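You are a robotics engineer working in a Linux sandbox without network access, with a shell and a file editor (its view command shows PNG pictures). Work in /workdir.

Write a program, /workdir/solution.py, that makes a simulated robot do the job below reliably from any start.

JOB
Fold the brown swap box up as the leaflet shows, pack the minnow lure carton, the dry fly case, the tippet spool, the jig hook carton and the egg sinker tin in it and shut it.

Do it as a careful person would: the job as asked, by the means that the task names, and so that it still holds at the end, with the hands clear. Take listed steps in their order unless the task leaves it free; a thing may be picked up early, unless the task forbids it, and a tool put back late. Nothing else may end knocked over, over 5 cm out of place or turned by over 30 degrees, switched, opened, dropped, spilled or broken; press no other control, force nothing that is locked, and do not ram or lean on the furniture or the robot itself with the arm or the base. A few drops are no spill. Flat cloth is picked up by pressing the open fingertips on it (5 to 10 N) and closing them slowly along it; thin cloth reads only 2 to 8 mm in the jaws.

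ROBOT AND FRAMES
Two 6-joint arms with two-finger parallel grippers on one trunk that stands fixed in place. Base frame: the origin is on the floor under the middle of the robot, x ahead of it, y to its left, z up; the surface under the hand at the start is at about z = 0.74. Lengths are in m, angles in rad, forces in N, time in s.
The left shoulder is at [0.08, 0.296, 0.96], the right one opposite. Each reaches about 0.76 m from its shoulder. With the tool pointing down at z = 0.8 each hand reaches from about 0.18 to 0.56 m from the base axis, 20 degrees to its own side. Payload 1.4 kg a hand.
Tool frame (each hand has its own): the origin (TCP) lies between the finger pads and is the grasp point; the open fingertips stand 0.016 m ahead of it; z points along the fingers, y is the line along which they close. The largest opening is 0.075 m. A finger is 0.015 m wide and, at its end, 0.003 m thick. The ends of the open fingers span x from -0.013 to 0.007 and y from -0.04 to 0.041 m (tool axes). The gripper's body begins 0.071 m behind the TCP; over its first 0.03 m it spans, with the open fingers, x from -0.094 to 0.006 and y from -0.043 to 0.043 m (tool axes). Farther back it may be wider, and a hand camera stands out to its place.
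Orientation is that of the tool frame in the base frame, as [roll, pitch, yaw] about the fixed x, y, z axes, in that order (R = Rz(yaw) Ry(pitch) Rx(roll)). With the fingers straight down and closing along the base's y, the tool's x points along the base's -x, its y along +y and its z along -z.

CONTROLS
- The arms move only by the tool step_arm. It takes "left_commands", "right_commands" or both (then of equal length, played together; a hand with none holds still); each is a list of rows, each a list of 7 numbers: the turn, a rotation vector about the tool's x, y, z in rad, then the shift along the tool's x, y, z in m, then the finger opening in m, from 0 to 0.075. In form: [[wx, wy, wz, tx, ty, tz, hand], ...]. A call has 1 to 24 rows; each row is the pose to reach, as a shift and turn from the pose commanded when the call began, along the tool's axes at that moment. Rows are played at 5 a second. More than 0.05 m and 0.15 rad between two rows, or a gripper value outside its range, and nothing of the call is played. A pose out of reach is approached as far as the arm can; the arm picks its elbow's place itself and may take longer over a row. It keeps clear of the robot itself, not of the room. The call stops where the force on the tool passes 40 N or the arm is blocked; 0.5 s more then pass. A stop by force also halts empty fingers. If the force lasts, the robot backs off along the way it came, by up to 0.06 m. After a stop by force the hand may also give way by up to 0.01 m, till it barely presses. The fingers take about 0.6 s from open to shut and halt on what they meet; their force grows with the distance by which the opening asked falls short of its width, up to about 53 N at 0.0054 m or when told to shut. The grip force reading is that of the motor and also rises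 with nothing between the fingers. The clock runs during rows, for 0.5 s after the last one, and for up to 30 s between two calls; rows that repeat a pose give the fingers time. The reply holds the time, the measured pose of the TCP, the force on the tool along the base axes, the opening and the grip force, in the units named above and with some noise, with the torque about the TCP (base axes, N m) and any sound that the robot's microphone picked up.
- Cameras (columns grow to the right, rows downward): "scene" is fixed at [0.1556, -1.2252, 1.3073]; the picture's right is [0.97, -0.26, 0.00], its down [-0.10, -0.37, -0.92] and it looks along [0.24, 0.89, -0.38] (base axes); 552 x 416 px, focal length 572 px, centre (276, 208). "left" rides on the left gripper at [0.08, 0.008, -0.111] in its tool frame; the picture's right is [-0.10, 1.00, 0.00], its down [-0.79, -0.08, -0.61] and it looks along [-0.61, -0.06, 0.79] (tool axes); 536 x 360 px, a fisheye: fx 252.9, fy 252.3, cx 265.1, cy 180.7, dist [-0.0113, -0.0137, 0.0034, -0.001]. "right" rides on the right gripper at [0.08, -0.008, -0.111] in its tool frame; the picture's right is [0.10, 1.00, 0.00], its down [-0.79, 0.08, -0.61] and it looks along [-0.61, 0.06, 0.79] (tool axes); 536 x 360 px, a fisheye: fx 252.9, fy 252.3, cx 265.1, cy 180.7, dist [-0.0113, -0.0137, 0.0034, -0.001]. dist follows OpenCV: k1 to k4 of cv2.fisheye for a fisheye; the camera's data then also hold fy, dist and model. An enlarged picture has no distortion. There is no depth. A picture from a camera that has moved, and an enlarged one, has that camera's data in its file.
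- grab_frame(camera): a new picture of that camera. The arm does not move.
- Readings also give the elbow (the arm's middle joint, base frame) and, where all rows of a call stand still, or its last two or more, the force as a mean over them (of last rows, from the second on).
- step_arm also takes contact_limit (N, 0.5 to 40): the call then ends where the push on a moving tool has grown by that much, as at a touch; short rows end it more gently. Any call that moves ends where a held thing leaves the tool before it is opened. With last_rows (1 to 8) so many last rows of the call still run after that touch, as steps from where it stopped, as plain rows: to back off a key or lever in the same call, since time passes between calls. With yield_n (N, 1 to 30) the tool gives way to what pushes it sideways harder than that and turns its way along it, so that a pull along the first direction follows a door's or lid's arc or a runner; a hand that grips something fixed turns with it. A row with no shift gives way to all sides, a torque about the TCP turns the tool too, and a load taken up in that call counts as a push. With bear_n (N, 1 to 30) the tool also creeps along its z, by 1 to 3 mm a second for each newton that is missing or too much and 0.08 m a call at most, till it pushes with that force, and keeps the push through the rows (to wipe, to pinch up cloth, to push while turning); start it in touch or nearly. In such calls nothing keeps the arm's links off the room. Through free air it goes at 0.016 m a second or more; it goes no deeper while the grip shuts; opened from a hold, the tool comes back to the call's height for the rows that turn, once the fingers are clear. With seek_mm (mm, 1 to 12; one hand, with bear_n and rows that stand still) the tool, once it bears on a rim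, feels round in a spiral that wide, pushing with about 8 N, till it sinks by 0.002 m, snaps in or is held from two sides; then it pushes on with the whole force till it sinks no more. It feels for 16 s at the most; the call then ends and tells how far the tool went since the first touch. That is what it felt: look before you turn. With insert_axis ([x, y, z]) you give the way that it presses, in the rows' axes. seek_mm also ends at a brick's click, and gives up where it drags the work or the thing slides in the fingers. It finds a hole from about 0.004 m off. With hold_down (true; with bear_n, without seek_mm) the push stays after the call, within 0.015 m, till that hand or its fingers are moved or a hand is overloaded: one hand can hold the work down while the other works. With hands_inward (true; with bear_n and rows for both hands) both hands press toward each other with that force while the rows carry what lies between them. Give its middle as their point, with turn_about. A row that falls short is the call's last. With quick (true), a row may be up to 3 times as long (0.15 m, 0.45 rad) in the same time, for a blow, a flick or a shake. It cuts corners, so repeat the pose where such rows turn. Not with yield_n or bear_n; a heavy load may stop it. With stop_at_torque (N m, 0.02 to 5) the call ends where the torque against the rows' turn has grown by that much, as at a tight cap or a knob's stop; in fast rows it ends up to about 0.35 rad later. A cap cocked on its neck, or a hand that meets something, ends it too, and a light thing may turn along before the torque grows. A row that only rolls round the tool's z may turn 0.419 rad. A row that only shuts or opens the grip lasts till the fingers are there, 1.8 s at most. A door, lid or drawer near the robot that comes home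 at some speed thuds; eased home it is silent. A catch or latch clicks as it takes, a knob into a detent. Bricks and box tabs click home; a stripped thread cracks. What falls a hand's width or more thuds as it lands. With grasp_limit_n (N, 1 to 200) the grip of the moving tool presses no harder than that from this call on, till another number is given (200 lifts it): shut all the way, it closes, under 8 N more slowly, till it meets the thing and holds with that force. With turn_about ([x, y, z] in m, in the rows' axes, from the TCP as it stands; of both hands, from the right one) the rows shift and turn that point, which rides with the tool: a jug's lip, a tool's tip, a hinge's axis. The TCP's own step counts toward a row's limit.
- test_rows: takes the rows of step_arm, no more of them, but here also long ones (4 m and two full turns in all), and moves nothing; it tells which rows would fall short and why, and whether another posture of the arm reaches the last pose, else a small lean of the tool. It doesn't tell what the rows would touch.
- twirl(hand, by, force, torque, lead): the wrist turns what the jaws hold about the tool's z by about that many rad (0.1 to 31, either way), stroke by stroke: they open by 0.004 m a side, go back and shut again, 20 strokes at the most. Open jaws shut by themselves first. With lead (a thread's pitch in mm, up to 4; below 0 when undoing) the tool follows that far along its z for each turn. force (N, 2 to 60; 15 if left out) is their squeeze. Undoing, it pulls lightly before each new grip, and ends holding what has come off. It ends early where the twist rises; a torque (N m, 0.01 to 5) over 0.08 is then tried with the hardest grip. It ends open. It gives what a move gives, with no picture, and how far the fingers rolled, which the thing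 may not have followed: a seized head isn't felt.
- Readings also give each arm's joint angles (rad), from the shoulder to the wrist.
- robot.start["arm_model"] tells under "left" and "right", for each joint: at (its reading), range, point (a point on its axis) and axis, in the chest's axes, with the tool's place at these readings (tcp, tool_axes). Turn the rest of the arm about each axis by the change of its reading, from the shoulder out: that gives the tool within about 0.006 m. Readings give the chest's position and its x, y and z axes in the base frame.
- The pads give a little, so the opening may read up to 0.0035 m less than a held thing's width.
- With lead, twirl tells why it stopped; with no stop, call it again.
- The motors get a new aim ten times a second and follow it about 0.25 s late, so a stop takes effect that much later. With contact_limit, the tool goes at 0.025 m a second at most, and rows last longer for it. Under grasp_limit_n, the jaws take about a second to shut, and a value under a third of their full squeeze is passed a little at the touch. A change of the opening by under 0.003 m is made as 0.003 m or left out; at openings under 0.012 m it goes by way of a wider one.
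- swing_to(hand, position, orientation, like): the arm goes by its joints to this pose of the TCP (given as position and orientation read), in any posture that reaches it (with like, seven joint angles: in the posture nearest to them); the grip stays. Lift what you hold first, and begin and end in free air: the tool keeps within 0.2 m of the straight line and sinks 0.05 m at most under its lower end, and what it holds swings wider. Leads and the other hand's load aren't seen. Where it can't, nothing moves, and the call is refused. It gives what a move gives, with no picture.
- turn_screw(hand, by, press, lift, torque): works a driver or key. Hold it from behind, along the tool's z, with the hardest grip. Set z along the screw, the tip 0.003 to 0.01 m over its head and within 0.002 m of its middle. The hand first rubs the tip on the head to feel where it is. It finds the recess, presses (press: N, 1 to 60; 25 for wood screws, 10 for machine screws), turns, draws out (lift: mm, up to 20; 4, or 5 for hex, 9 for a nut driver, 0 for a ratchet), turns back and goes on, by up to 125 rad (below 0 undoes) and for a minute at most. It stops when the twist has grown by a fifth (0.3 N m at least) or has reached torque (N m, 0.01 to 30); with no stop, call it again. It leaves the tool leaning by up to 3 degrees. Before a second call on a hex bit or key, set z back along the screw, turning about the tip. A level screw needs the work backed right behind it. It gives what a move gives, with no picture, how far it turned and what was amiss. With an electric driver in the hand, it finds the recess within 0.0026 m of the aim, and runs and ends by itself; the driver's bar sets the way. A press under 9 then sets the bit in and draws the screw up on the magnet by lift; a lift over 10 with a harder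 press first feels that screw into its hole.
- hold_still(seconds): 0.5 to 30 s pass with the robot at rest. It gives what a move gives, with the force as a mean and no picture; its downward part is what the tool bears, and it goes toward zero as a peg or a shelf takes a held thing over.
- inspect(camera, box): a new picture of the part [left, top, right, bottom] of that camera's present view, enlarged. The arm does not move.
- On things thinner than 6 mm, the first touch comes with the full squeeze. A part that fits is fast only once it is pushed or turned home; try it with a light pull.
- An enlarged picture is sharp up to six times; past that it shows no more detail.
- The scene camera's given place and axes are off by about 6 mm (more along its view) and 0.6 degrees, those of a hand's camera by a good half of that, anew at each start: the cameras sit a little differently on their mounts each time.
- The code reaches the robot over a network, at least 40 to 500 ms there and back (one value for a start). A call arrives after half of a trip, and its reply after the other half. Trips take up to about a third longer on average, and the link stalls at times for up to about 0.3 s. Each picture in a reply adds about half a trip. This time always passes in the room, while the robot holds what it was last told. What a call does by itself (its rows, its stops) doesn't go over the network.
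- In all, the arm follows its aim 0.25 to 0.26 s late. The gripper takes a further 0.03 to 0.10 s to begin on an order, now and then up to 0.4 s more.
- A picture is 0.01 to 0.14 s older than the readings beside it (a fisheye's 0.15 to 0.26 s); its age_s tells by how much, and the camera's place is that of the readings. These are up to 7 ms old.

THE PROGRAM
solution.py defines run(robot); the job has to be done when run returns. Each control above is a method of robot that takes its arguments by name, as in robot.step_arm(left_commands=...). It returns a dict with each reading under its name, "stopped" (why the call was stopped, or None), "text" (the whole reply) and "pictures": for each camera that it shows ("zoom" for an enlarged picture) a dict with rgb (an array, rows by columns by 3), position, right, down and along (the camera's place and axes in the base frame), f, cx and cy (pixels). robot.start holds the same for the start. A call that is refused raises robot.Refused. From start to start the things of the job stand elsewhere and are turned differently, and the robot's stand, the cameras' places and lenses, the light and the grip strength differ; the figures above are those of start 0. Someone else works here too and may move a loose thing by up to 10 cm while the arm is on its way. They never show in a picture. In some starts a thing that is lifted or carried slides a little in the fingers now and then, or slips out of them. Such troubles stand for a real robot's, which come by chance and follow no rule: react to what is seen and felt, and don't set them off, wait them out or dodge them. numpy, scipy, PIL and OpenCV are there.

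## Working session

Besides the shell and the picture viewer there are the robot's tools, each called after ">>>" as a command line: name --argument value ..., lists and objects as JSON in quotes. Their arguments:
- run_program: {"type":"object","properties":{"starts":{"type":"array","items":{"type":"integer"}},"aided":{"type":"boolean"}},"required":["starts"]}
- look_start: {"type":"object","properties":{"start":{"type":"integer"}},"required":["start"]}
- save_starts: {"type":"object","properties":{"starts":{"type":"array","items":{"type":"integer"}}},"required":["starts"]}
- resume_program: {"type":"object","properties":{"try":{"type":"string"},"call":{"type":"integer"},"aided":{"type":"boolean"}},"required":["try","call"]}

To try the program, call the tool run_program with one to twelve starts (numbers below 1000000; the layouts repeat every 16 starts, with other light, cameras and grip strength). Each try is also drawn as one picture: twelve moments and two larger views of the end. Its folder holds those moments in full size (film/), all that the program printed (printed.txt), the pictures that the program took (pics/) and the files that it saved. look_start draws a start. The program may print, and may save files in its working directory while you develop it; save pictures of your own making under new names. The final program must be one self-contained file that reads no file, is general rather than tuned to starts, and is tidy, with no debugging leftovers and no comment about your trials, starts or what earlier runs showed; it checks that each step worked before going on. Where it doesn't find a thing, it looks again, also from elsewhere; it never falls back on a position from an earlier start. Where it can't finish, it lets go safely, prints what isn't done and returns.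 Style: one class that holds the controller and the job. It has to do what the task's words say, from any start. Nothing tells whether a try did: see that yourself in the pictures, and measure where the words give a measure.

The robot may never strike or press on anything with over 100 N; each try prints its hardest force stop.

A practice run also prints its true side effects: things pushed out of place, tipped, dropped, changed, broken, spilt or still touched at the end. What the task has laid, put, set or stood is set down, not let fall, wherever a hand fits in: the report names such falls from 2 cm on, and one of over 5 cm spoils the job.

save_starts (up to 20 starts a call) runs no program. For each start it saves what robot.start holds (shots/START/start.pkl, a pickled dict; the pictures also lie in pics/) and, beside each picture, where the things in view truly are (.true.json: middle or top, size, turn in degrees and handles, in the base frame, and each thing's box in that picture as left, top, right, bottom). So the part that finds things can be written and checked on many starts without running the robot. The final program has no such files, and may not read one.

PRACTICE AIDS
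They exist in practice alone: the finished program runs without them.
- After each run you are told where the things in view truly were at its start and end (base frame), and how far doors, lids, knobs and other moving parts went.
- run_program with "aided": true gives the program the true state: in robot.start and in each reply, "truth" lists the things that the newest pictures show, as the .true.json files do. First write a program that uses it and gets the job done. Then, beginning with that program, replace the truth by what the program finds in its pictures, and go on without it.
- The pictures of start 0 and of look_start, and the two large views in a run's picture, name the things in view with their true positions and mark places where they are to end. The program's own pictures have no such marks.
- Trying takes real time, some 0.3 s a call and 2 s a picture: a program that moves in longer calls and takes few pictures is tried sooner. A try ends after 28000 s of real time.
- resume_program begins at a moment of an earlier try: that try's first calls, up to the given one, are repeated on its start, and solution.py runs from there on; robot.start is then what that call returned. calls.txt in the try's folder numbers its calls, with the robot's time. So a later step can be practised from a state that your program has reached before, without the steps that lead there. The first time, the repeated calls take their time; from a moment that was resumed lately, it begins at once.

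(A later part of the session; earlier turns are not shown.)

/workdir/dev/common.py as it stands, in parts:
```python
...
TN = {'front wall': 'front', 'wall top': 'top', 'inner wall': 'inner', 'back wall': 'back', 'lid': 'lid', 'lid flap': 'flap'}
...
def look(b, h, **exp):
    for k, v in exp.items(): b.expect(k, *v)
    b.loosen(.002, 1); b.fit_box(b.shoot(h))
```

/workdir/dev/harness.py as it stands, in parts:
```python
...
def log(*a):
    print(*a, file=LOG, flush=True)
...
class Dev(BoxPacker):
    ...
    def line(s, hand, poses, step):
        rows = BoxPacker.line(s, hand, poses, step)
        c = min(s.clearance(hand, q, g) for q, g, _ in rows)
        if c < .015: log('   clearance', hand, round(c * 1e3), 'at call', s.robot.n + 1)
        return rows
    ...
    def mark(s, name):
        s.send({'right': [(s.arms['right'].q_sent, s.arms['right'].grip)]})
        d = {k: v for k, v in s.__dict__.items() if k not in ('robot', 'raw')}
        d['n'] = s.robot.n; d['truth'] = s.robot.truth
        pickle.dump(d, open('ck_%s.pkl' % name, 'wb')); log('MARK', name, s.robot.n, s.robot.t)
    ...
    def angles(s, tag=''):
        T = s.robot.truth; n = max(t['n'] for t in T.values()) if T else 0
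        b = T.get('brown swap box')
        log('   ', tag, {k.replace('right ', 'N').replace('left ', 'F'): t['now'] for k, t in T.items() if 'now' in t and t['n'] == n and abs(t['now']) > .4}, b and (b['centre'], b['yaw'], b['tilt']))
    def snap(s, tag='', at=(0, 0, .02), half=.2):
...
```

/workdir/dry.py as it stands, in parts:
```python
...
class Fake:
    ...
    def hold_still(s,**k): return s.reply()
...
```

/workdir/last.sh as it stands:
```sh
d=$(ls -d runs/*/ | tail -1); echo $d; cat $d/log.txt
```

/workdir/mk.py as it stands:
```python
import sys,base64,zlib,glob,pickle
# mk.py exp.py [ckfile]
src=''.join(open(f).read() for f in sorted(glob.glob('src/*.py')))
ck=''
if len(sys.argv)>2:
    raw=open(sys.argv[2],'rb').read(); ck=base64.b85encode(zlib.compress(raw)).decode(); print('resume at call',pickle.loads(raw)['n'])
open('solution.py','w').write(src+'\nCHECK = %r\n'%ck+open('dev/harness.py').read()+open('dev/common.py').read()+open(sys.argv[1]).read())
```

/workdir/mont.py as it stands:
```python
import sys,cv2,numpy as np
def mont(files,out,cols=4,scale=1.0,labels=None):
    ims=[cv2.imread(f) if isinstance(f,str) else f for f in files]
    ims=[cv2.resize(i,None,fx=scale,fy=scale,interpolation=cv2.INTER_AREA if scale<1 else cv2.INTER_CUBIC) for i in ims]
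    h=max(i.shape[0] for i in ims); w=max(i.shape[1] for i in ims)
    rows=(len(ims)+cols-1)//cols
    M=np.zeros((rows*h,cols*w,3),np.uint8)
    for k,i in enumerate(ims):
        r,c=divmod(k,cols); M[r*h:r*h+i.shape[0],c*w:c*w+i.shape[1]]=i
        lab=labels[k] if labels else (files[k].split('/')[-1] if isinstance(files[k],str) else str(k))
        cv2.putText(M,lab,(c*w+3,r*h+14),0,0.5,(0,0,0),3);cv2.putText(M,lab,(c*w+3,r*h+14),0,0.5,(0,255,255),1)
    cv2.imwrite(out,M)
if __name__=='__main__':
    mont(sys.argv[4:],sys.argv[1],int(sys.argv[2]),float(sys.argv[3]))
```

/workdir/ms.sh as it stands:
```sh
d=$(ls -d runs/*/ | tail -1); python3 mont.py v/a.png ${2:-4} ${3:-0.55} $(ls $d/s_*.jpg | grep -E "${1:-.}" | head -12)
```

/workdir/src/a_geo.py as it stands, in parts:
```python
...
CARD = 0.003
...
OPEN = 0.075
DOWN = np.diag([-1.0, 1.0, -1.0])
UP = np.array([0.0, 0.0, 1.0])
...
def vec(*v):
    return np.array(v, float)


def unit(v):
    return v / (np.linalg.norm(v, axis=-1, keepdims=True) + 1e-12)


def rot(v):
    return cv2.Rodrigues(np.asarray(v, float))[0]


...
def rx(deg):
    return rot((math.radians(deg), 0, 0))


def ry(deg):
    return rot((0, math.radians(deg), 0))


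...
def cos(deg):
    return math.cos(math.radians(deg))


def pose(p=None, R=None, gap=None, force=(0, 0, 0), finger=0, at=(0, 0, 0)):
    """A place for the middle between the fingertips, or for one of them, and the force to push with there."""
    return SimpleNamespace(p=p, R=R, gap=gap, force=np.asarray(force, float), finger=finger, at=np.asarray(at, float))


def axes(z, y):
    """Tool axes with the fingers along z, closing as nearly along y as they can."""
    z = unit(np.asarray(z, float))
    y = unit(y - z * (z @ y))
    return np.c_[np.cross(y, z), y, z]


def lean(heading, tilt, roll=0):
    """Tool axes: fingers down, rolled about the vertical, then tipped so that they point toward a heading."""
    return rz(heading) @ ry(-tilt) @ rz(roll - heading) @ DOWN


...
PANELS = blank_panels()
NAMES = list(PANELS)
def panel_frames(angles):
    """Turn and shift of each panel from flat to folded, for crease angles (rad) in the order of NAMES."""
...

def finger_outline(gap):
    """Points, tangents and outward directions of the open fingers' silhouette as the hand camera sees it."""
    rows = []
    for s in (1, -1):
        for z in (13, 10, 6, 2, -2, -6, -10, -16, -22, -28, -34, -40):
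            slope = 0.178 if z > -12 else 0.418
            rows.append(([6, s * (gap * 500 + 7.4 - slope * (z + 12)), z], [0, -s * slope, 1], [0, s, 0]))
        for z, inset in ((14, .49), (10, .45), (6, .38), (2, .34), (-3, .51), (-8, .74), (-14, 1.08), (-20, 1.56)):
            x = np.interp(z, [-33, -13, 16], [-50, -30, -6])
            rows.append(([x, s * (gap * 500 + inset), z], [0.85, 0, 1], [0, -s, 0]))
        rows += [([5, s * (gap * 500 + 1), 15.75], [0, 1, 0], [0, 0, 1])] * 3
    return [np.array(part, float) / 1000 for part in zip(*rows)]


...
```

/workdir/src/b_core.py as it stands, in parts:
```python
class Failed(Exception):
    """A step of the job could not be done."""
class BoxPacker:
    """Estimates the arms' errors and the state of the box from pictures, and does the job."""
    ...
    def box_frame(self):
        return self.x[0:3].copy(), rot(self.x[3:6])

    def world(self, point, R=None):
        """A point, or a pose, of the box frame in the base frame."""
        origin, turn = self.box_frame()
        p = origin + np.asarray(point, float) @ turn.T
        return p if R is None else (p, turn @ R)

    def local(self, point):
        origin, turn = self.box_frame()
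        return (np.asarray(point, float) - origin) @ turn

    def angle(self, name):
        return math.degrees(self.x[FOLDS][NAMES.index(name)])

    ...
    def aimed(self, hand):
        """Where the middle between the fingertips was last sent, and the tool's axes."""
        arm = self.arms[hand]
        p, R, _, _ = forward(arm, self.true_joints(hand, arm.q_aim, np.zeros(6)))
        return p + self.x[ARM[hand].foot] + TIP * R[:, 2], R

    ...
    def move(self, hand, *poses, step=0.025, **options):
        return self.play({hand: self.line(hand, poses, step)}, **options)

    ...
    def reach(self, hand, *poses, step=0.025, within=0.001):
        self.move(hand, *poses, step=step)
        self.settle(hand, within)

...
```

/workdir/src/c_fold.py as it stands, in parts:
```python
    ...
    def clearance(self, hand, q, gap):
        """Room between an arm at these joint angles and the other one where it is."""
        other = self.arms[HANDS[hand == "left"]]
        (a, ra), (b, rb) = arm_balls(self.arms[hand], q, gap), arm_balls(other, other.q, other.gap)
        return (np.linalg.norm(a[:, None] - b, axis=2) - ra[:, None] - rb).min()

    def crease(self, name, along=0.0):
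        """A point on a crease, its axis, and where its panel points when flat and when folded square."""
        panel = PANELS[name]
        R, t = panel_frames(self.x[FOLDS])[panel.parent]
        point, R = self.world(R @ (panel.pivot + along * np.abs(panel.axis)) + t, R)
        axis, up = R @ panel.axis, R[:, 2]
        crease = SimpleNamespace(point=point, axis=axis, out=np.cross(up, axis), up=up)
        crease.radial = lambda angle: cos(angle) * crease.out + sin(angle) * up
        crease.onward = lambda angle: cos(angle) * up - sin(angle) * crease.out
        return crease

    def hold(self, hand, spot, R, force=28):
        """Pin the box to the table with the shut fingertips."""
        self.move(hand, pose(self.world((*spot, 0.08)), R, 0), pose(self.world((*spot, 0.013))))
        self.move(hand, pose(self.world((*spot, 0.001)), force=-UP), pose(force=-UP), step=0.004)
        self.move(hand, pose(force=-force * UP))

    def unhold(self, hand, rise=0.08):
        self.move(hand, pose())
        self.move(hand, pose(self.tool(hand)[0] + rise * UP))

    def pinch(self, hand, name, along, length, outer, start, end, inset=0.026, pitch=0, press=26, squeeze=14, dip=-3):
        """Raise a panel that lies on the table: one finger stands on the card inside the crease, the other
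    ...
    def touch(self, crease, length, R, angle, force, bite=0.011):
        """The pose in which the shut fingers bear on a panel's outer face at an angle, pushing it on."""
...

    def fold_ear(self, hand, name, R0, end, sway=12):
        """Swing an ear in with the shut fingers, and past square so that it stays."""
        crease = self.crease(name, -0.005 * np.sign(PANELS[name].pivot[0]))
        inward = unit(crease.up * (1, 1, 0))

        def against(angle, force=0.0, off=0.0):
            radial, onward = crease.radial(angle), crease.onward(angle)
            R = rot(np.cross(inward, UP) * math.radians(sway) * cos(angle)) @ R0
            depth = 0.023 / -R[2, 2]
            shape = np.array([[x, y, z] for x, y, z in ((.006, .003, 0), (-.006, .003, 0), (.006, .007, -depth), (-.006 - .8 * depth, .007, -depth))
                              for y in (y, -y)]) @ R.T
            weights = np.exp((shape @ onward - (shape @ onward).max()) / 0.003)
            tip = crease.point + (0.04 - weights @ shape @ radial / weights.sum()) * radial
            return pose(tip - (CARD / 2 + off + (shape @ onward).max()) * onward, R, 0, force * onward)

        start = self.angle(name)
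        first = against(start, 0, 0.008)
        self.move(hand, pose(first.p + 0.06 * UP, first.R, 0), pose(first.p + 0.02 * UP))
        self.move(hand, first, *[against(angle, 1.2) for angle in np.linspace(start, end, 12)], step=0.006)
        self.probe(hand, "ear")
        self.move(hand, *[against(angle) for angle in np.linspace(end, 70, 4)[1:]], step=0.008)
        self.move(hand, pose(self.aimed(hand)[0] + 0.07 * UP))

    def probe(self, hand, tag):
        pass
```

View /workdir/v/a.png

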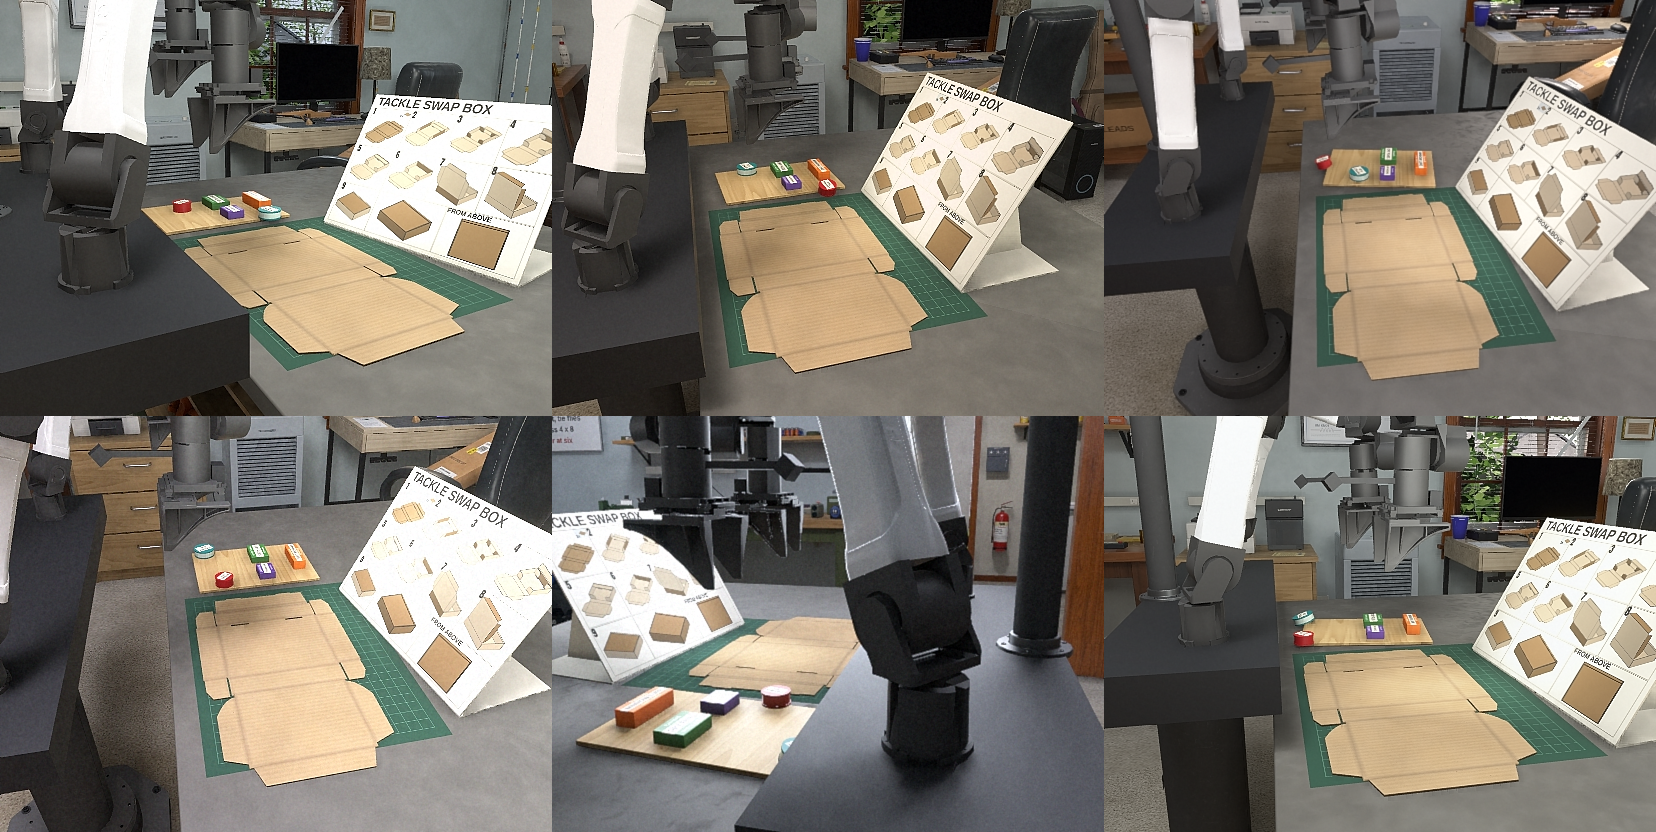

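```bash
cd /workdir && python3 - <<'E'
s=open('/workdir/src/c_fold.py').read()
s=s.replace("    def crease(self, name","""    def first_fit(self, hand, paths, room=0.008):
        \"\"\"The first of several lists of poses that the hand can go through, clear of the other arm.\"\"\"
        for poses in paths:
            try:
                rows = BoxPacker.line(self, hand, poses, 0.03)
            except Failed:
                continue
            if min(self.clearance(hand, q, gap) for q, gap, _ in rows) > room:
                return poses
        raise Failed("the %s hand finds no way to %s" % (hand, np.round(poses[-1].p, 3)))

    def crease(self, name""",1)
i=s.index("    def fold_ear"); j=s.index("    def probe")
s=s[:i]+'''    def fold_ear(self, hand, name, end=160):
        """Swing an ear in with the shut fingers, and past square so that it stays."""
        crease = self.crease(name, -0.005 * np.sign(PANELS[name].pivot[0]))
        inward, start = unit(crease.up * (1, 1, 0)), self.angle(name)

        def path(heading, tilt, sway):
            def against(angle, force=0.0, off=0.0, rise=0.0):
                radial, onward = crease.radial(angle), crease.onward(angle)
                R = rot(np.cross(inward, UP) * math.radians(sway) * cos(angle)) @ lean(heading, tilt, heading)
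                shape = fingertip(0.023 / -R[2, 2]) @ R.T
                weights = np.exp((shape @ onward - (shape @ onward).max()) / 0.003)
                tip = crease.point + (0.04 - weights @ shape @ radial / weights.sum()) * radial + rise * UP
                return pose(tip - (CARD / 2 + off + (shape @ onward).max()) * onward, R, 0, force * onward)

            return [against(start, 0, 0.008, rise) for rise in (0.06, 0.02, 0)] + \\
                [against(angle, 1.2) for angle in np.linspace(start, end, 12)] + \\
                [against(angle) for angle in np.linspace(end, 70, 4)[1:]] + [against(70, rise=0.07)]

        way = -1 if hand == "left" else 1
        poses = self.first_fit(hand, (path(way * heading, tilt, sway) for heading, tilt, sway in (
            (85, 30, 12), (80, 30, 6), (75, 35, 0), (65, 35, 0), (60, 40, 0), (50, 42, 0))))
        self.move(hand, *poses[:2])
        self.move(hand, *poses[2:15], step=0.006)
        self.probe(hand, "ear")
        self.move(hand, *poses[15:], step=0.01)

    def on_panel(self, name, point, **angles):
        """Where a point of the flat blank comes to lie, and its panel's normal, if some creases had other angles."""
        folds = [math.radians(angles.get(key, self.angle(key))) for key in NAMES]
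        R, t = panel_frames(folds)[name]
        point, R = self.world(R @ point + t, R)
        return point, R[:, 2]

    def roll_front(self, hand, x=0.0, pitch=0):
        """Raise the front wall by its raised edge, turn its upper part over the ears and squeeze the two walls."""
        _, turn = self.box_frame()
        crease = self.crease("front", x)

        def tool(tilt):
            return turn @ rx(-tilt) @ ry(-pitch) @ DOWN

        def under(angle, radius, force=0.0):
            tip = crease.point + radius * crease.radial(angle) - 0.002 * crease.onward(angle)
            tip[2] = max(tip[2], self.x[2] + 0.0025)
            return pose(tip, tool(45), 0, force * crease.onward(angle))

        def over(bend):
            tip, normal = self.on_panel("inner", vec(x, 0.159, -0.001), front=90, top=bend / 2, inner=bend / 2)
            tilt = np.interp(bend, (30, 90, 135, 170), (45, 22, 9, 0))
            gap = (np.interp(bend, (90, 180), (0.088, 0.084)) - self.local(tip)[1]) / cos(tilt)
            force = np.interp(bend, (20, 60), (2, 4.5)) * (normal if bend < 90 else normal[2] * UP)
            return pose(tip, tool(tilt), gap, force, finger=-1)

        first = under(0, 0.104)
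        self.move(hand, pose(first.p + 0.06 * UP, first.R, 0))
        self.reach(hand, pose(first.p + 0.006 * UP), step=0.012)
        self.move(hand, first, under(0, 0.083), step=0.003)
        self.probe(hand, "under")
        self.move(hand, *[under(angle, np.interp(angle, (0, 50), (0.083, 0.072)), 0.5 + angle / 60) for angle in range(5, 56, 10)], step=0.005)
        self.probe(hand, "a55")
        self.move(hand, *[under(angle, 0.072, 0.5 + angle / 60) for angle in range(65, 96, 10)], step=0.005)
        self.probe(hand, "a95")
        for bends in ((35, 50), (70, 90), (105, 120, 135), (150, 165, 180)):
            self.move(hand, *map(over, bends), step=0.003)
            self.probe(hand, "b%d" % bends[-1])
        self.move(hand, pose(gap=0), pose(gap=0), pose(gap=0), grasp_limit_n=30)
        self.probe(hand, "squeeze")
        self.move(hand, pose(gap=0.03), pose(), grasp_limit_n=200)
        self.probe(hand, "opened")
        self.move(hand, pose(self.aimed(hand)[0] + 0.07 * UP))

'''+s[j:]
open('/workdir/src/c_fold.py','w').write(s)
a=open('/workdir/src/a_geo.py').read()
a=a.replace("def finger_outline(gap):",'''def fingertip(depth):
    """Corners of the end of the shut fingers, from the middle of their tips back to a depth, in tool axes."""
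    thick = 0.003 + 0.17 * depth
    return np.array([[x, s * y, z] for x, y, z in ((.006, .003, 0), (-.006, .003, 0), (.006, thick, -depth),
                                                   (-.006 - .8 * depth, thick, -depth)) for s in (1, -1)])


def finger_outline(gap):''')
open('/workdir/src/a_geo.py','w').write(a)
E
cat > exp/e16.py <<'E'
def main(b):
    h = 'right'
    b.move(h, pose(b.world((-.03, -.15, .1))))
    b.unhold('left'); b.move('left', pose(b.world((0, .16, .12))))
    b.hold(h, (0, -.045), lean(75, 35, 75), 20); h = 'left'
    b.move(h, pose(b.world((.1, .14, .1)), lean(-50, 30, -50))); look(b, h)
    b.fold_ear(h, 'fearF'); look(b, h, fearF=(65, 25), sideF=(b.angle('sideF'), 3))
    b.move(h, pose(b.world((-.08, .16, .1))))
    b.fold_ear(h, 'fearN'); look(b, h, fearN=(65, 25), sideN=(b.angle('sideN'), 3)); b.snap('ears')
    b.move(h, pose(b.world((-.05, .3, .17)), lean(-60, 20, -20))); b.unhold('right'); b.mark('fears')
    h = 'right'
    b.move(h, pose(b.world((-.025, .1, .11)), DOWN, OPEN)); look(b, h)
    b.pinch(h, 'inner', -.025, .042, 1, 0, 35); look(b, h, inner=(8, 6), top=(2, 2))
    b.pinch(h, 'inner', -.025, .042, 1, b.angle('inner') + b.angle('top'), 55); look(b, h, inner=(12, 8), top=(5, 3)); b.snap('pinched')
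    b.move(h, pose(b.world((0, -.03, .12)), gap=0))
    b.hold(h, (0, -.035), lean(75, 35, 75), 24); b.mark('ready')
    h = 'left'
    b.move(h, pose(b.world((0, .185, .08)), rx(-45) @ DOWN, 0)); look(b, h)
    b.roll_front(h); b.snap('end'); b.mark('front')
E
python3 mk.py exp/e16.py runs/030_start15/ck_bears.pkl && python3 dry.py
```

```text
resume at call 313
dry ok 395 calls 129 s
```

>>> resume_program --try "030_start15" --call 313 --aided true

```text
start 15: the program ran to its end; ended at 551 s after 97 calls; force stops 0; side effects: swap box is still touched; swap box inner is still touched; picture: runs/031_start15/film.png
truly, at the start (base frame, m): brown swap box middle [0.4, -0.09, 0.741], turned -180.0 degrees; minnow lure carton middle [0.505, 0.23, 0.76], turned -90.0 degrees; brown swap box inside top [0.4, -0.092, 0.743], turned -180.0 degrees; dry fly case middle [0.42, 0.27, 0.757], turned -90.0 degrees; tippet spool middle [0.49, 0.136, 0.757], turned 102.0 degrees; jig hook carton middle [0.42, 0.178, 0.757], turned -90.0 degrees; egg sinker tin middle [0.339, 0.27, 0.758], turned 23.0 degrees; brown swap box right side middle [0.277, -0.09, 0.741], turned to 0.0 degrees (shut 90.0, open 0.0); brown swap box right front ear middle [0.277, 0.015, 0.741], turned to -0.0 degrees (shut 90.0, open 0.0); brown swap box front wall middle [0.4, 0.013, 0.741], turned to -0.0 degrees (shut 90.0, open 0.0); brown swap box right back ear middle [0.277, -0.193, 0.741], turned to 0.0 degrees (shut 90.0, open 0.0); brown swap box wall top middle [0.4, 0.038, 0.741], turned to -0.0 degrees (shut 90.0, open 0.0); brown swap box inner wall middle [0.4, 0.062, 0.741], turned to 0.0 degrees (shut 90.0, open 0.0); brown swap box back wall middle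 [0.4, -0.194, 0.741], turned to -0.0 degrees (shut 90.0, open 0.0); swap goods board middle [0.4, 0.23, 0.744], turned -90.0 degrees; brown swap box right lid wing middle [0.287, -0.294, 0.741], turned to 0.0 degrees (shut 90.0, open 0.0)
truly, at the end (base frame, m): brown swap box middle [0.426, -0.101, 0.741], turned 177.0 degrees; minnow lure carton middle [0.505, 0.23, 0.76], turned -90.0 degrees; brown swap box inside top [0.426, -0.102, 0.743], turned 177.0 degrees; dry fly case middle [0.42, 0.27, 0.757], turned -90.0 degrees; tippet spool middle [0.49, 0.136, 0.757], turned 102.0 degrees; jig hook carton middle [0.42, 0.178, 0.757], turned -90.0 degrees; egg sinker tin middle [0.339, 0.27, 0.758], turned 23.0 degrees; brown swap box inner wall middle [0.428, -0.051, 0.789], turned to 12.5 degrees (shut 90.0, open 0.0); brown swap box wall top middle [0.429, -0.027, 0.785], turned to 65.4 degrees (shut 90.0, open 0.0); brown swap box front wall middle [0.43, -0.021, 0.763], turned to 95.3 degrees (shut 90.0, open 0.0); brown swap box back wall middle [0.421, -0.204, 0.741], turned to 0.0 degrees (shut 90.0, open 0.0); brown swap box right back ear middle [0.34, -0.178, 0.767], turned to 83.5 degrees (shut 90.0, open 0.0); brown swap box left front ear middle [0.514, -0.045, 0.766], turned to 131.8 degrees (shut 90.0, open 0.0); brown swap box left back ear middle [0.503, -0.186, 0.767], turned to 82.8 degrees (shut 90.0, open 0.0); brown swap box right front ear middle [0.343, -0.036, 0.766], turned to 131.1 degrees (shut 90.0, open 0.0); brown swap box right side middle [0.32, -0.096, 0.763], turned to 79.5 degrees (shut 90.0, open 0.0)
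truly, parts that move: brown swap box right side turns from 90 (shut) to 0 (open) degrees: 0 at the start, 0 to 88.5 on the way, 79.5 at the end; brown swap box right front ear turns from 90 (shut) to 0 (open) degrees: -0 at the start, -6.6 to 162.7 on the way, 131.1 at the end; brown swap box front wall turns from 90 (shut) to 0 (open) degrees: -0 at the start, -0 to 98.2 on the way, 95.3 at the end; brown swap box right back ear turns from 90 (shut) to 0 (open) degrees: 0 at the start, -6.6 to 161.7 on the way, 83.5 at the end; brown swap box wall top turns from 90 (shut) to 0 (open) degrees: -0 at the start, -0 to 65.4 on the way, 65.4 at the end; brown swap box inner wall turns from 90 (shut) to 0 (open) degrees: 0 at the start, 0 to 14.6 on the way, 12.5 at the end; brown swap box back wall turns from 90 (shut) to 0 (open) degrees: -0 at the start, -0 to -0 on the way, 0 at the end; brown swap box right lid wing turns from 90 (shut) to 0 (open) degrees: 0 at the start, 0 to 0 on the way, 0 at the end
e "solution.py", line 888, in roll_front
    self.move(hand, pose(self.aimed(hand)[0] + 0.07 * UP))
    ~~~~~~~~~^^^^^^^^^^^^^^^^^^^^^^^^^^^^^^^^^^^^^^^^^^^^^
  File "solution.py", line 480, in move
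    return self.play({hand: self.line(hand, poses, step)}, **options)
                            ~~~~~~~~~^^^^^^^^^^^^^^^^^^^
  File "solution.py", line 934, in line
    rows = BoxPacker.line(s, hand, poses, step)
  File "solution.py", line 419, in line
    raise Failed("the %s hand does not reach %s" % (hand, np.round(p, 3)))
<run_path>.Failed: the left hand does not reach [ 0.422 -0.024  0.827]
```

```bash
cd /workdir && python3 - <<'E'
h=open('/workdir/dev/harness.py').read()
h=h.replace("""log('   ', tag, {k.replace('right ', 'N').replace('left ', 'F'): t['now'] for k, t in T.items() if 'now' in t and t['n'] == n and abs(t['now']) > .4}, b and (b['centre'], b['yaw'], b['tilt']))""",
"""log('   ', tag, ' '.join('%s %.0f' % (TN.get(k, k), t['now']) for k, t in sorted(T.items()) if 'now' in t and t['n'] == n and abs(t['now']) > .6), b and (b['centre'], b['yaw'], b['tilt']))""")
open('/workdir/dev/harness.py','w').write(h)
E
sh last.sh | sed "s/'//g; s/front ear/fe/g; s/back ear/be/g; s/  */ /g" | cut -c1-190; sh ms.sh 'ears|pinched|under|a55|a95|_b[0-9]|squeeze|opened|end' 4 0.7
```

```text
runs/031_start15/
 fit 0323_left 0.96 299 shift [3.1 0.8 1.4] bearF 85/83
# 326 ear left t 429.2 tip [98.5 38.6 28.9] miss [ 5.9 -5. 3.9] [-0.2 -1.6 0.4] F [-11.7 8.4 1.5] gap 0.0 grip 39.3
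 ear {Nside: 76.9, Nbe: 83.8, Fside: 64.8, Ffe: 164.5, Fbe: 83.2} ([0.425, -0.099, 0.741], 177.0, 0)
 fit 0330_left 0.93 300 shift [-2.9 -1.6 0.1] fearF 83/86 bearF 85/83
 clearance left 14 at call 333
# 334 ear left t 445.8 tip [-92.2 38.9 21.8] miss [-3.7 -2.2 -1.2] [ 0.2 0.8 -0.1] F [-4.9 4.9 1.4] gap 0.0 grip 39.2
 ear {Nside: 77.5, Nfe: 162.6, Nbe: 83.8, Fside: 64.8, Fbe: 83.2} ([0.425, -0.099, 0.741], 177.0, 0)
 fit 0338_left 0.89 347 shift [2.6 1.4 0.5] bearF 85/83 fearN 79/84
 ears {Nside: 77.3, Nfe: 83.9, Nbe: 83.8, Fside: 64.8, Fbe: 83.2} ([0.425, -0.099, 0.741], 177.0, 0)
MARK fears 343 458.5
 fit 0346_right 0.86 318 shift [-0.8 -2. -0.3] fearF 83/86 fearN 80/84
# 357 pinch right t 480.8 tip [-29.6 134.5 9. ] miss [-4.6 -0.6 -3.5] [0. 0.4 0.5] F [ 2.3 2.6 24.9] gap 0.0659 grip 8.1
 fit 0361_right 0.78 243 shift [-0.9 -1.5 -0.5] top 2/5 inner 6/0 fearF 83/85 fearN 81/84
# 372 pinch right t 502.1 tip [-28.4 131.4 12.8] miss [-3.3 0.7 -2.8] [0.6 0.1 0.2] F [ 4. 2.7 22.3] gap 0.0583 grip 6.2
 fit 0376_right 0.85 234 shift [ 0.3 2.5 -0.2] top 5/13 inner 10/0 fearF 83/85 fearN 81/84
 pinched {Nside: 77.3, Nfe: 83.7, Nbe: 83.5, wall top: 12.6, Fside: 64.8, Ffe: 85.3} ([0.426, -0.101, 0.742], 177.0, 0)
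MARK ready 382 518.7
 fit 0385_left 0.92 290 shift [2.3 0.6 0.3] top 5/13 inner 8/0 bearF 86/83 fearN 81/84
# 393 under left t 531.4 tip [ 4.9 167.7 0.5] miss [ 5.1 2.9 -2. ] [ 1. -0.7 0.7] F [-2.7 2.9 2.6] gap 0.0 grip 39.4
 under {Nside: 77.3, Nfe: 83.7, Nbe: 83.5, wall top: 12.6, Fside: 64.8, Fbe: 82.8} ([0.426, -0.101, 0.741], 177.0, 0)
# 395 a55 left t 535.5 tip [ 4.2 131.3 52.8] miss [ 4.6 6.7 -6.6] [ 2. -0.4 1.3] F [ 0.5 4.6 -2.8] gap 0.0 grip 39.4
 a55 {Nside: 77.3, Nfe: 83.7, front wall: 31.6, Nbe: 83.5, wall top: 30.3, inner wall: 9.4, Ffe: 85.3, Fbe: 82.8} ([0.426, -0.101, 0.741], 177.0, 0)
# 397 a95 left t 538.8 tip [ 2.7 72.7 77.2] miss [ 2.4 -4.6 3.8] [-0.2 -1.1 0.2] F [-3.2 2.9 1.1] gap 0.0 grip 39.4
 a95 {Nside: 77.3, Nfe: 87.8, front wall: 83.7, Nbe: 83.5, wall top: 23.9, inner wall: 6.3, Ffe: 88.2, Fbe: 82.8} ([0.426, -0.101, 0.741], 177.0, 0)
# 399 b50 left t 540.8 tip [ 2.4 64.7 65.4] miss [ 1.9 -8.8 6.2] [-1.4 -0.7 -0.2] F [-6.2 3.8 3.5] gap 0.0353 grip 0.3
 b50 {Nside: 77.2, Nfe: 106.6, front wall: 93.7, Nbe: 83.5, wall top: 29.6, inner wall: 9.3, Ffe: 105.6, Fbe: 82.8} ([0.426, -0.101, 0.741], 177.0, 0)
# 401 b90 left t 543.3 tip [ 0.9 56.7 51.3] miss [ 0.2 -11.8 7.6] [-1.6 -0.5 -0.3] F [-10. 4.5 5.8] gap 0.0418 grip 2.1
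 b90 {Nside: 76.5, Nfe: 124.2, front wall: 96.0, Nbe: 83.5, wall top: 48.9, inner wall: 12.5, Ffe: 120.9, Fbe: 82.8} ([0.426, -0.101, 0.741], 177.0, 0)
# 403 b135 left t 546.0 tip [ 2.3 54.4 48.3] miss [ 1.4 -15.6 21.8] [-3.6 -0. -0.1] F [-7.6 5.9 7.6] gap 0.0331 grip 1.1
 b135 {Nside: 75.3, Nfe: 134.9, front wall: 98.2, Nbe: 83.5, wall top: 56.0, inner wall: 12.5, Ffe: 130.1, Fbe: 82.8} ([0.426, -0.101, 0.741], 177.0, 0)
# 405 b180 left t 548.0 tip [ 3.6 47.1 50.1] miss [ 1.9 -31.1 33.6] [-6.4 -1.4 -0.1] F [-5.9 2.2 7. ] gap 0.0126 grip 0.8
 b180 {Nside: 77.1, Nfe: 131.3, front wall: 96.6, Nbe: 83.5, wall top: 61.0, inner wall: 13.1, Ffe: 131.9, Fbe: 82.8} ([0.426, -0.101, 0.741], 177.0, 0)
# 407 squeeze left t 549.7 tip [ 4.7 42.8 49.3] miss [ 2.7 -35.5 32.9] [-6.7 -1.7 -0. ] F [ 3.4 -5.1 8.9] gap 0.0 grip 39.3
 squeeze {Nside: 79.2, Nfe: 130.7, front wall: 95.5, Nbe: 83.5, wall top: 64.5, inner wall: 12.8, Ffe: 132.0, Fbe: 82.8} ([0.426, -0.101, 0.741], 177.0, 0)
# 409 opened left t 551.0 tip [ 5. 56.1 48.1] miss [ 3.7 -22.2 31.6] [-5. -1.1 -0. ] F [-1.6 -1.5 7.9] gap 0.0302 grip 0.7
 opened {Nside: 79.5, Nfe: 131.1, front wall: 95.3, Nbe: 83.5, wall top: 65.4, inner wall: 12.5, Ffe: 131.8, Fbe: 82.8} ([0.426, -0.101, 0.741], 177.0, 0)
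Traceback (most recent call last):
 File "solution.py", line 985, in run
 main(b)
 ~~~~^^^
 File "solution.py", line 1059, in main
 b.roll_front(h); b.snap(end); b.mark(front)
 ~~~~~~~~~~~~^^^
 File "solution.py", line 888, in roll_front
 self.move(hand, pose(self.aimed(hand)[0] + 0.07 * UP))
 ~~~~~~~~~^^^^^^^^^^^^^^^^^^^^^^^^^^^^^^^^^^^^^^^^^^^^^
 File "solution.py", line 480, in move
 return self.play({hand: self.line(hand, poses, step)}, **options)
 ~~~~~~~~~^^^^^^^^^^^^^^^^^^^
 File "solution.py", line 934, in line
 rows = BoxPacker.line(s, hand, poses, step)
 File "solution.py", line 419, in line
 raise Failed("the %s hand does not reach %s" % (hand, np.round(p, 3)))
<run_path>.Failed: the left hand does not reach [ 0.422 -0.024 0.827]
```

View /workdir/v/a.png

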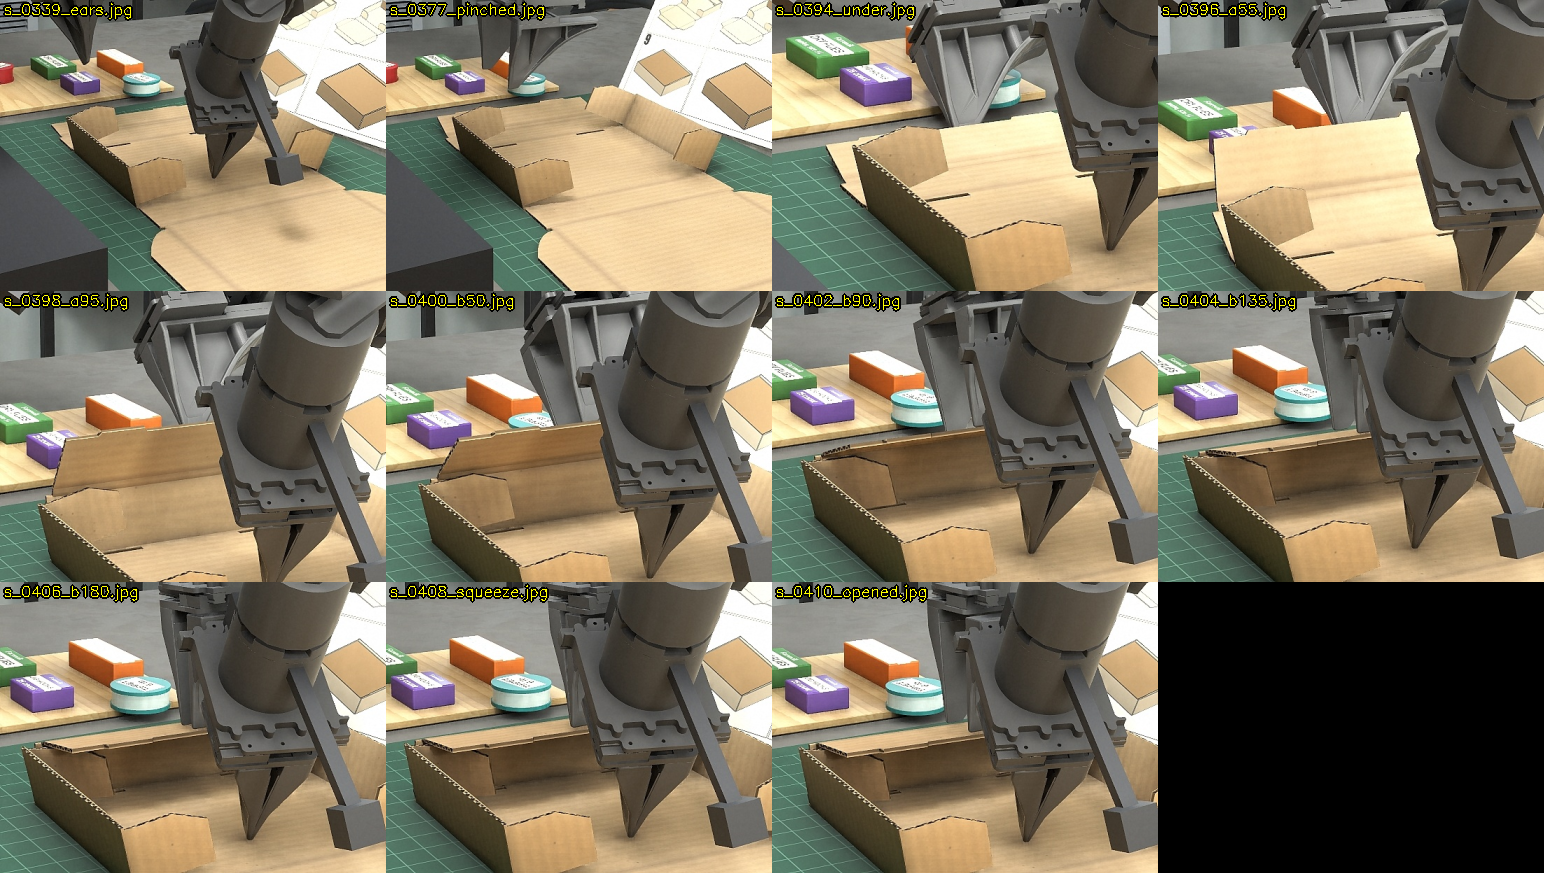

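```bash
cd /workdir
cat > exp/e17.py <<'E'
def main(b):
    h = 'right'
    R = lean(0, 10, -90); c = b.crease('sideF', -.055)
    for F, wait in ((8, 30), (8, 90), (14, 0), (14, 60)):
        th = b.angle('sideF') - 15
        p0 = b.touch(c, .043, R, th, 0).p
        b.move(h, pose(p0 + .04 * UP, R, 0), pose(p0), step=.01)
        b.move(h, *[b.touch(c, .043, R, a, 4, .008) for a in np.linspace(th, 135, 8)[1:]], b.touch(c, .043, R, 145, F, .008), step=.003); b.probe(h, 'top')
        for _ in range(wait // 30): b.robot.hold_still(seconds=30)
        if wait: b.probe(h, 'waited')
        b.move(h, b.touch(c, .043, R, 125, 2), b.touch(c, .043, R, 95, 0), b.touch(c, .043, R, 75, 0), step=.005); b.move(h, pose(b.tool(h)[0] + .06 * UP))
        look(b, h, sideF=(85, 8), fearF=(-8, 6), bearF=(-8, 6)); b.angles('REST'); b.mark('far%d_%d' % (F, wait))
E
python3 mk.py exp/e17.py runs/030_start15/ck_far.pkl && python3 dry.py
```

```text
resume at call 293
   clearance right 11 at call 295
   clearance right 15 at call 300
   clearance right 11 at call 305
   clearance right 15 at call 311
   clearance right 11 at call 316
   clearance right 14 at call 318
   clearance right 11 at call 323
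   clearance right 14 at call 328
dry ok 331 calls 49 s
```

>>> resume_program --try "030_start15" --call 293 --aided true

```text
start 15: the program ran to its end; ended at 603 s after 45 calls; force stops 0; side effects: swap box is still touched; picture: runs/032_start15/film.png
truly, at the start (base frame, m): brown swap box middle [0.4, -0.09, 0.741], turned -180.0 degrees; minnow lure carton middle [0.505, 0.23, 0.76], turned -90.0 degrees; brown swap box inside top [0.4, -0.092, 0.743], turned -180.0 degrees; dry fly case middle [0.42, 0.27, 0.757], turned -90.0 degrees; tippet spool middle [0.49, 0.136, 0.757], turned 102.0 degrees; jig hook carton middle [0.42, 0.178, 0.757], turned -90.0 degrees; egg sinker tin middle [0.339, 0.27, 0.758], turned 23.0 degrees; brown swap box right side middle [0.277, -0.09, 0.741], turned to 0.0 degrees (shut 90.0, open 0.0); brown swap box right front ear middle [0.277, 0.015, 0.741], turned to -0.0 degrees (shut 90.0, open 0.0); brown swap box front wall middle [0.4, 0.013, 0.741], turned to -0.0 degrees (shut 90.0, open 0.0); brown swap box right back ear middle [0.277, -0.193, 0.741], turned to 0.0 degrees (shut 90.0, open 0.0); brown swap box wall top middle [0.4, 0.038, 0.741], turned to -0.0 degrees (shut 90.0, open 0.0); brown swap box inner wall middle [0.4, 0.062, 0.741], turned to 0.0 degrees (shut 90.0, open 0.0); brown swap box back wall middle [0.4, -0.194, 0.741], turned to -0.0 degrees (shut 90.0, open 0.0); swap goods board middle [0.4, 0.23, 0.744], turned -90.0 degrees; brown swap box right lid wing middle [0.287, -0.294, 0.741], turned to 0.0 degrees (shut 90.0, open 0.0)
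truly, at the end (base frame, m): brown swap box middle [0.422, -0.099, 0.741], turned 176.0 degrees; brown swap box inside top [0.422, -0.101, 0.743], turned 176.0 degrees; dry fly case middle [0.42, 0.27, 0.757], turned -90.0 degrees; jig hook carton middle [0.42, 0.178, 0.757], turned -90.0 degrees; egg sinker tin middle [0.339, 0.27, 0.758], turned 23.0 degrees; brown swap box front wall middle [0.429, 0.004, 0.742], turned to 0.1 degrees (shut 90.0, open 0.0); brown swap box wall top middle [0.431, 0.029, 0.742], turned to -0.0 degrees (shut 90.0, open 0.0); brown swap box right front ear middle [0.323, 0.014, 0.762], turned to -6.5 degrees (shut 90.0, open 0.0); brown swap box right side middle [0.318, -0.091, 0.763], turned to 82.8 degrees (shut 90.0, open 0.0); brown swap box left back ear middle [0.524, -0.208, 0.763], turned to -21.1 degrees (shut 90.0, open 0.0); brown swap box left side middle [0.523, -0.106, 0.763], turned to 89.2 degrees (shut 90.0, open 0.0); brown swap box inner wall middle [0.433, 0.053, 0.742], turned to -0.0 degrees (shut 90.0, open 0.0); brown swap box left front ear middle [0.541, -0.004, 0.763], turned to -21.1 degrees (shut 90.0, open 0.0); brown swap box back wall middle [0.414, -0.202, 0.741], turned to 0.0 degrees (shut 90.0, open 0.0); box leaflet middle [0.716, -0.122, 0.873], turned -79.0 degrees; brown swap box right back ear middle [0.307, -0.193, 0.762], turned to -6.5 degrees (shut 90.0, open 0.0)
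truly, parts that move: brown swap box right side turns from 90 (shut) to 0 (open) degrees: 0 at the start, 0 to 82.9 on the way, 82.8 at the end; brown swap box right front ear turns from 90 (shut) to 0 (open) degrees: -0 at the start, -6.6 to -0 on the way, -6.5 at the end; brown swap box front wall turns from 90 (shut) to 0 (open) degrees: -0 at the start, -0 to 0.3 on the way, 0.1 at the end; brown swap box right back ear turns from 90 (shut) to 0 (open) degrees: 0 at the start, -6.6 to 0 on the way, -6.5 at the end; brown swap box wall top turns from 90 (shut) to 0 (open) degrees: -0 at the start, -0 to -0 on the way, -0 at the end; brown swap box inner wall turns from 90 (shut) to 0 (open) degrees: 0 at the start, 0 to 0 on the way, -0 at the end; brown swap box back wall turns from 90 (shut) to 0 (open) degrees: -0 at the start, -0 to -0 on the way, 0 at the end; brown swap box right lid wing turns from 90 (shut) to 0 (open) degrees: 0 at the start, 0 to 0 on the way, 0 at the end
```

```bash
cd /workdir; sh last.sh | sed "s/  */ /g" | grep -v clearance | cut -c1-170
```

```text
runs/032_start15/
# 296 top right t 367.8 tip [ 78.6 -56.4 20.3] miss [ 3.5 -1.6 -4.4] [ 0.4 -0.4 -0.8] F [ 8.3 -0.6 3.6] gap 0.0 grip 39.5
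 top bearF -6 fearF -6 sideF 137 fearN -7 sideN 83 ([0.425, -0.099, 0.741], 177.0, 0)
# 298 waited right t 398.6 tip [ 78.6 -56.4 20.3] miss [ 3.5 -1.6 -4.4] [ 0.4 -0.4 -0.8] F [ 8.3 -0.6 3.6] gap 0.0 grip 39.6
 waited bearF -6 fearF -6 sideF 137 fearN -7 sideN 83 ([0.424, -0.099, 0.741], 177.0, 0)
 fit 0303_right 0.8 184 shift [ 0.6 -0.6 0.1] sideF 80/82 fearF -8/-1 bearF -0/-1 sideN 79/83 bearN -3/-7
 REST bearF -1 fearF -1 sideF 82 bearN -7 fearN -7 sideN 83 ([0.424, -0.099, 0.741], 177.0, 0)
MARK far8_30 304 404.8
# 307 top right t 413.1 tip [ 77.9 -57.7 21.1] miss [ 2.2 -2.1 -3.6] [ 0.3 -0.4 -1.1] F [9.9 1. 3.8] gap 0.0 grip 39.5
 top bearF -7 fearF -7 sideF 138 fearN -7 sideN 83 ([0.424, -0.099, 0.741], 177.0, 0)
# 311 waited right t 505.3 tip [ 77.9 -57.7 21.1] miss [ 2.2 -2.1 -3.6] [ 0.3 -0.4 -1.1] F [9.9 1. 3.8] gap 0.0 grip 39.1
 waited bearF -8 fearF -8 sideF 138 fearN -7 sideN 83 ([0.423, -0.099, 0.741], 177.0, 0)
 fit 0316_right 0.71 167 shift [1.5 1.7 0.1] sideF 80/82 fearF -8/-1 bearF -8/-1 sideN 79/83 bearN -4/-6
 REST bearF -1 fearF -1 sideF 82 bearN -6 fearN -7 sideN 83 ([0.423, -0.099, 0.741], 177.0, 0)
MARK far8_90 317 511.4
# 320 top right t 520.0 tip [ 72.5 -56.9 15.9] miss [-4.7 -2.1 -8.8] [ 0.4 0.9 -0.6] F [ 7.4 -2. 7.8] gap 0.0 grip 39.4
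 top bearF -17 fearF -17 sideF 142 fearN -7 sideN 83 ([0.423, -0.099, 0.741], 177.0, 0)
 fit 0325_right 0.81 180 shift [-0.2 -0.3 0.1] sideF 82/84 fearF -8/-4 bearF -3/-4 sideN 79/83
 REST bearF -4 fearF -4 sideF 84 fearN -7 sideN 83 ([0.423, -0.099, 0.741], 177.0, 0)
MARK far14_0 326 526.4
# 329 top right t 534.7 tip [ 72.1 -57.5 16.7] miss [-4.9 -2.4 -7.9] [ 0.2 1.6 -0.8] F [12.6 -0.6 7.3] gap 0.0 grip 39.6
 top bearF -18 fearF -18 sideF 143 fearN -6 sideN 83 ([0.423, -0.099, 0.741], 177.0, 0)
# 332 waited right t 596.2 tip [ 72.1 -57.5 16.7] miss [-4.9 -2.4 -7.9] [ 0.2 1.6 -0.8] F [12.6 -0.6 7.3] gap 0.0 grip 39.8
 waited bearF -41 fearF -41 sideF 150 fearN -6 sideN 83 ([0.422, -0.099, 0.741], 176.0, 0)
 fit 0337_right 0.56 182 shift [0.8 4. 0. ] sideF 81/89 fearF -8/-21 bearF 3/-21 sideN 79/83 bearN -4/-6
 REST bearF -21 fearF -21 sideF 89 bearN -6 fearN -6 sideN 83 ([0.422, -0.099, 0.741], 176.0, 0)
MARK far14_60 338 602.8
```

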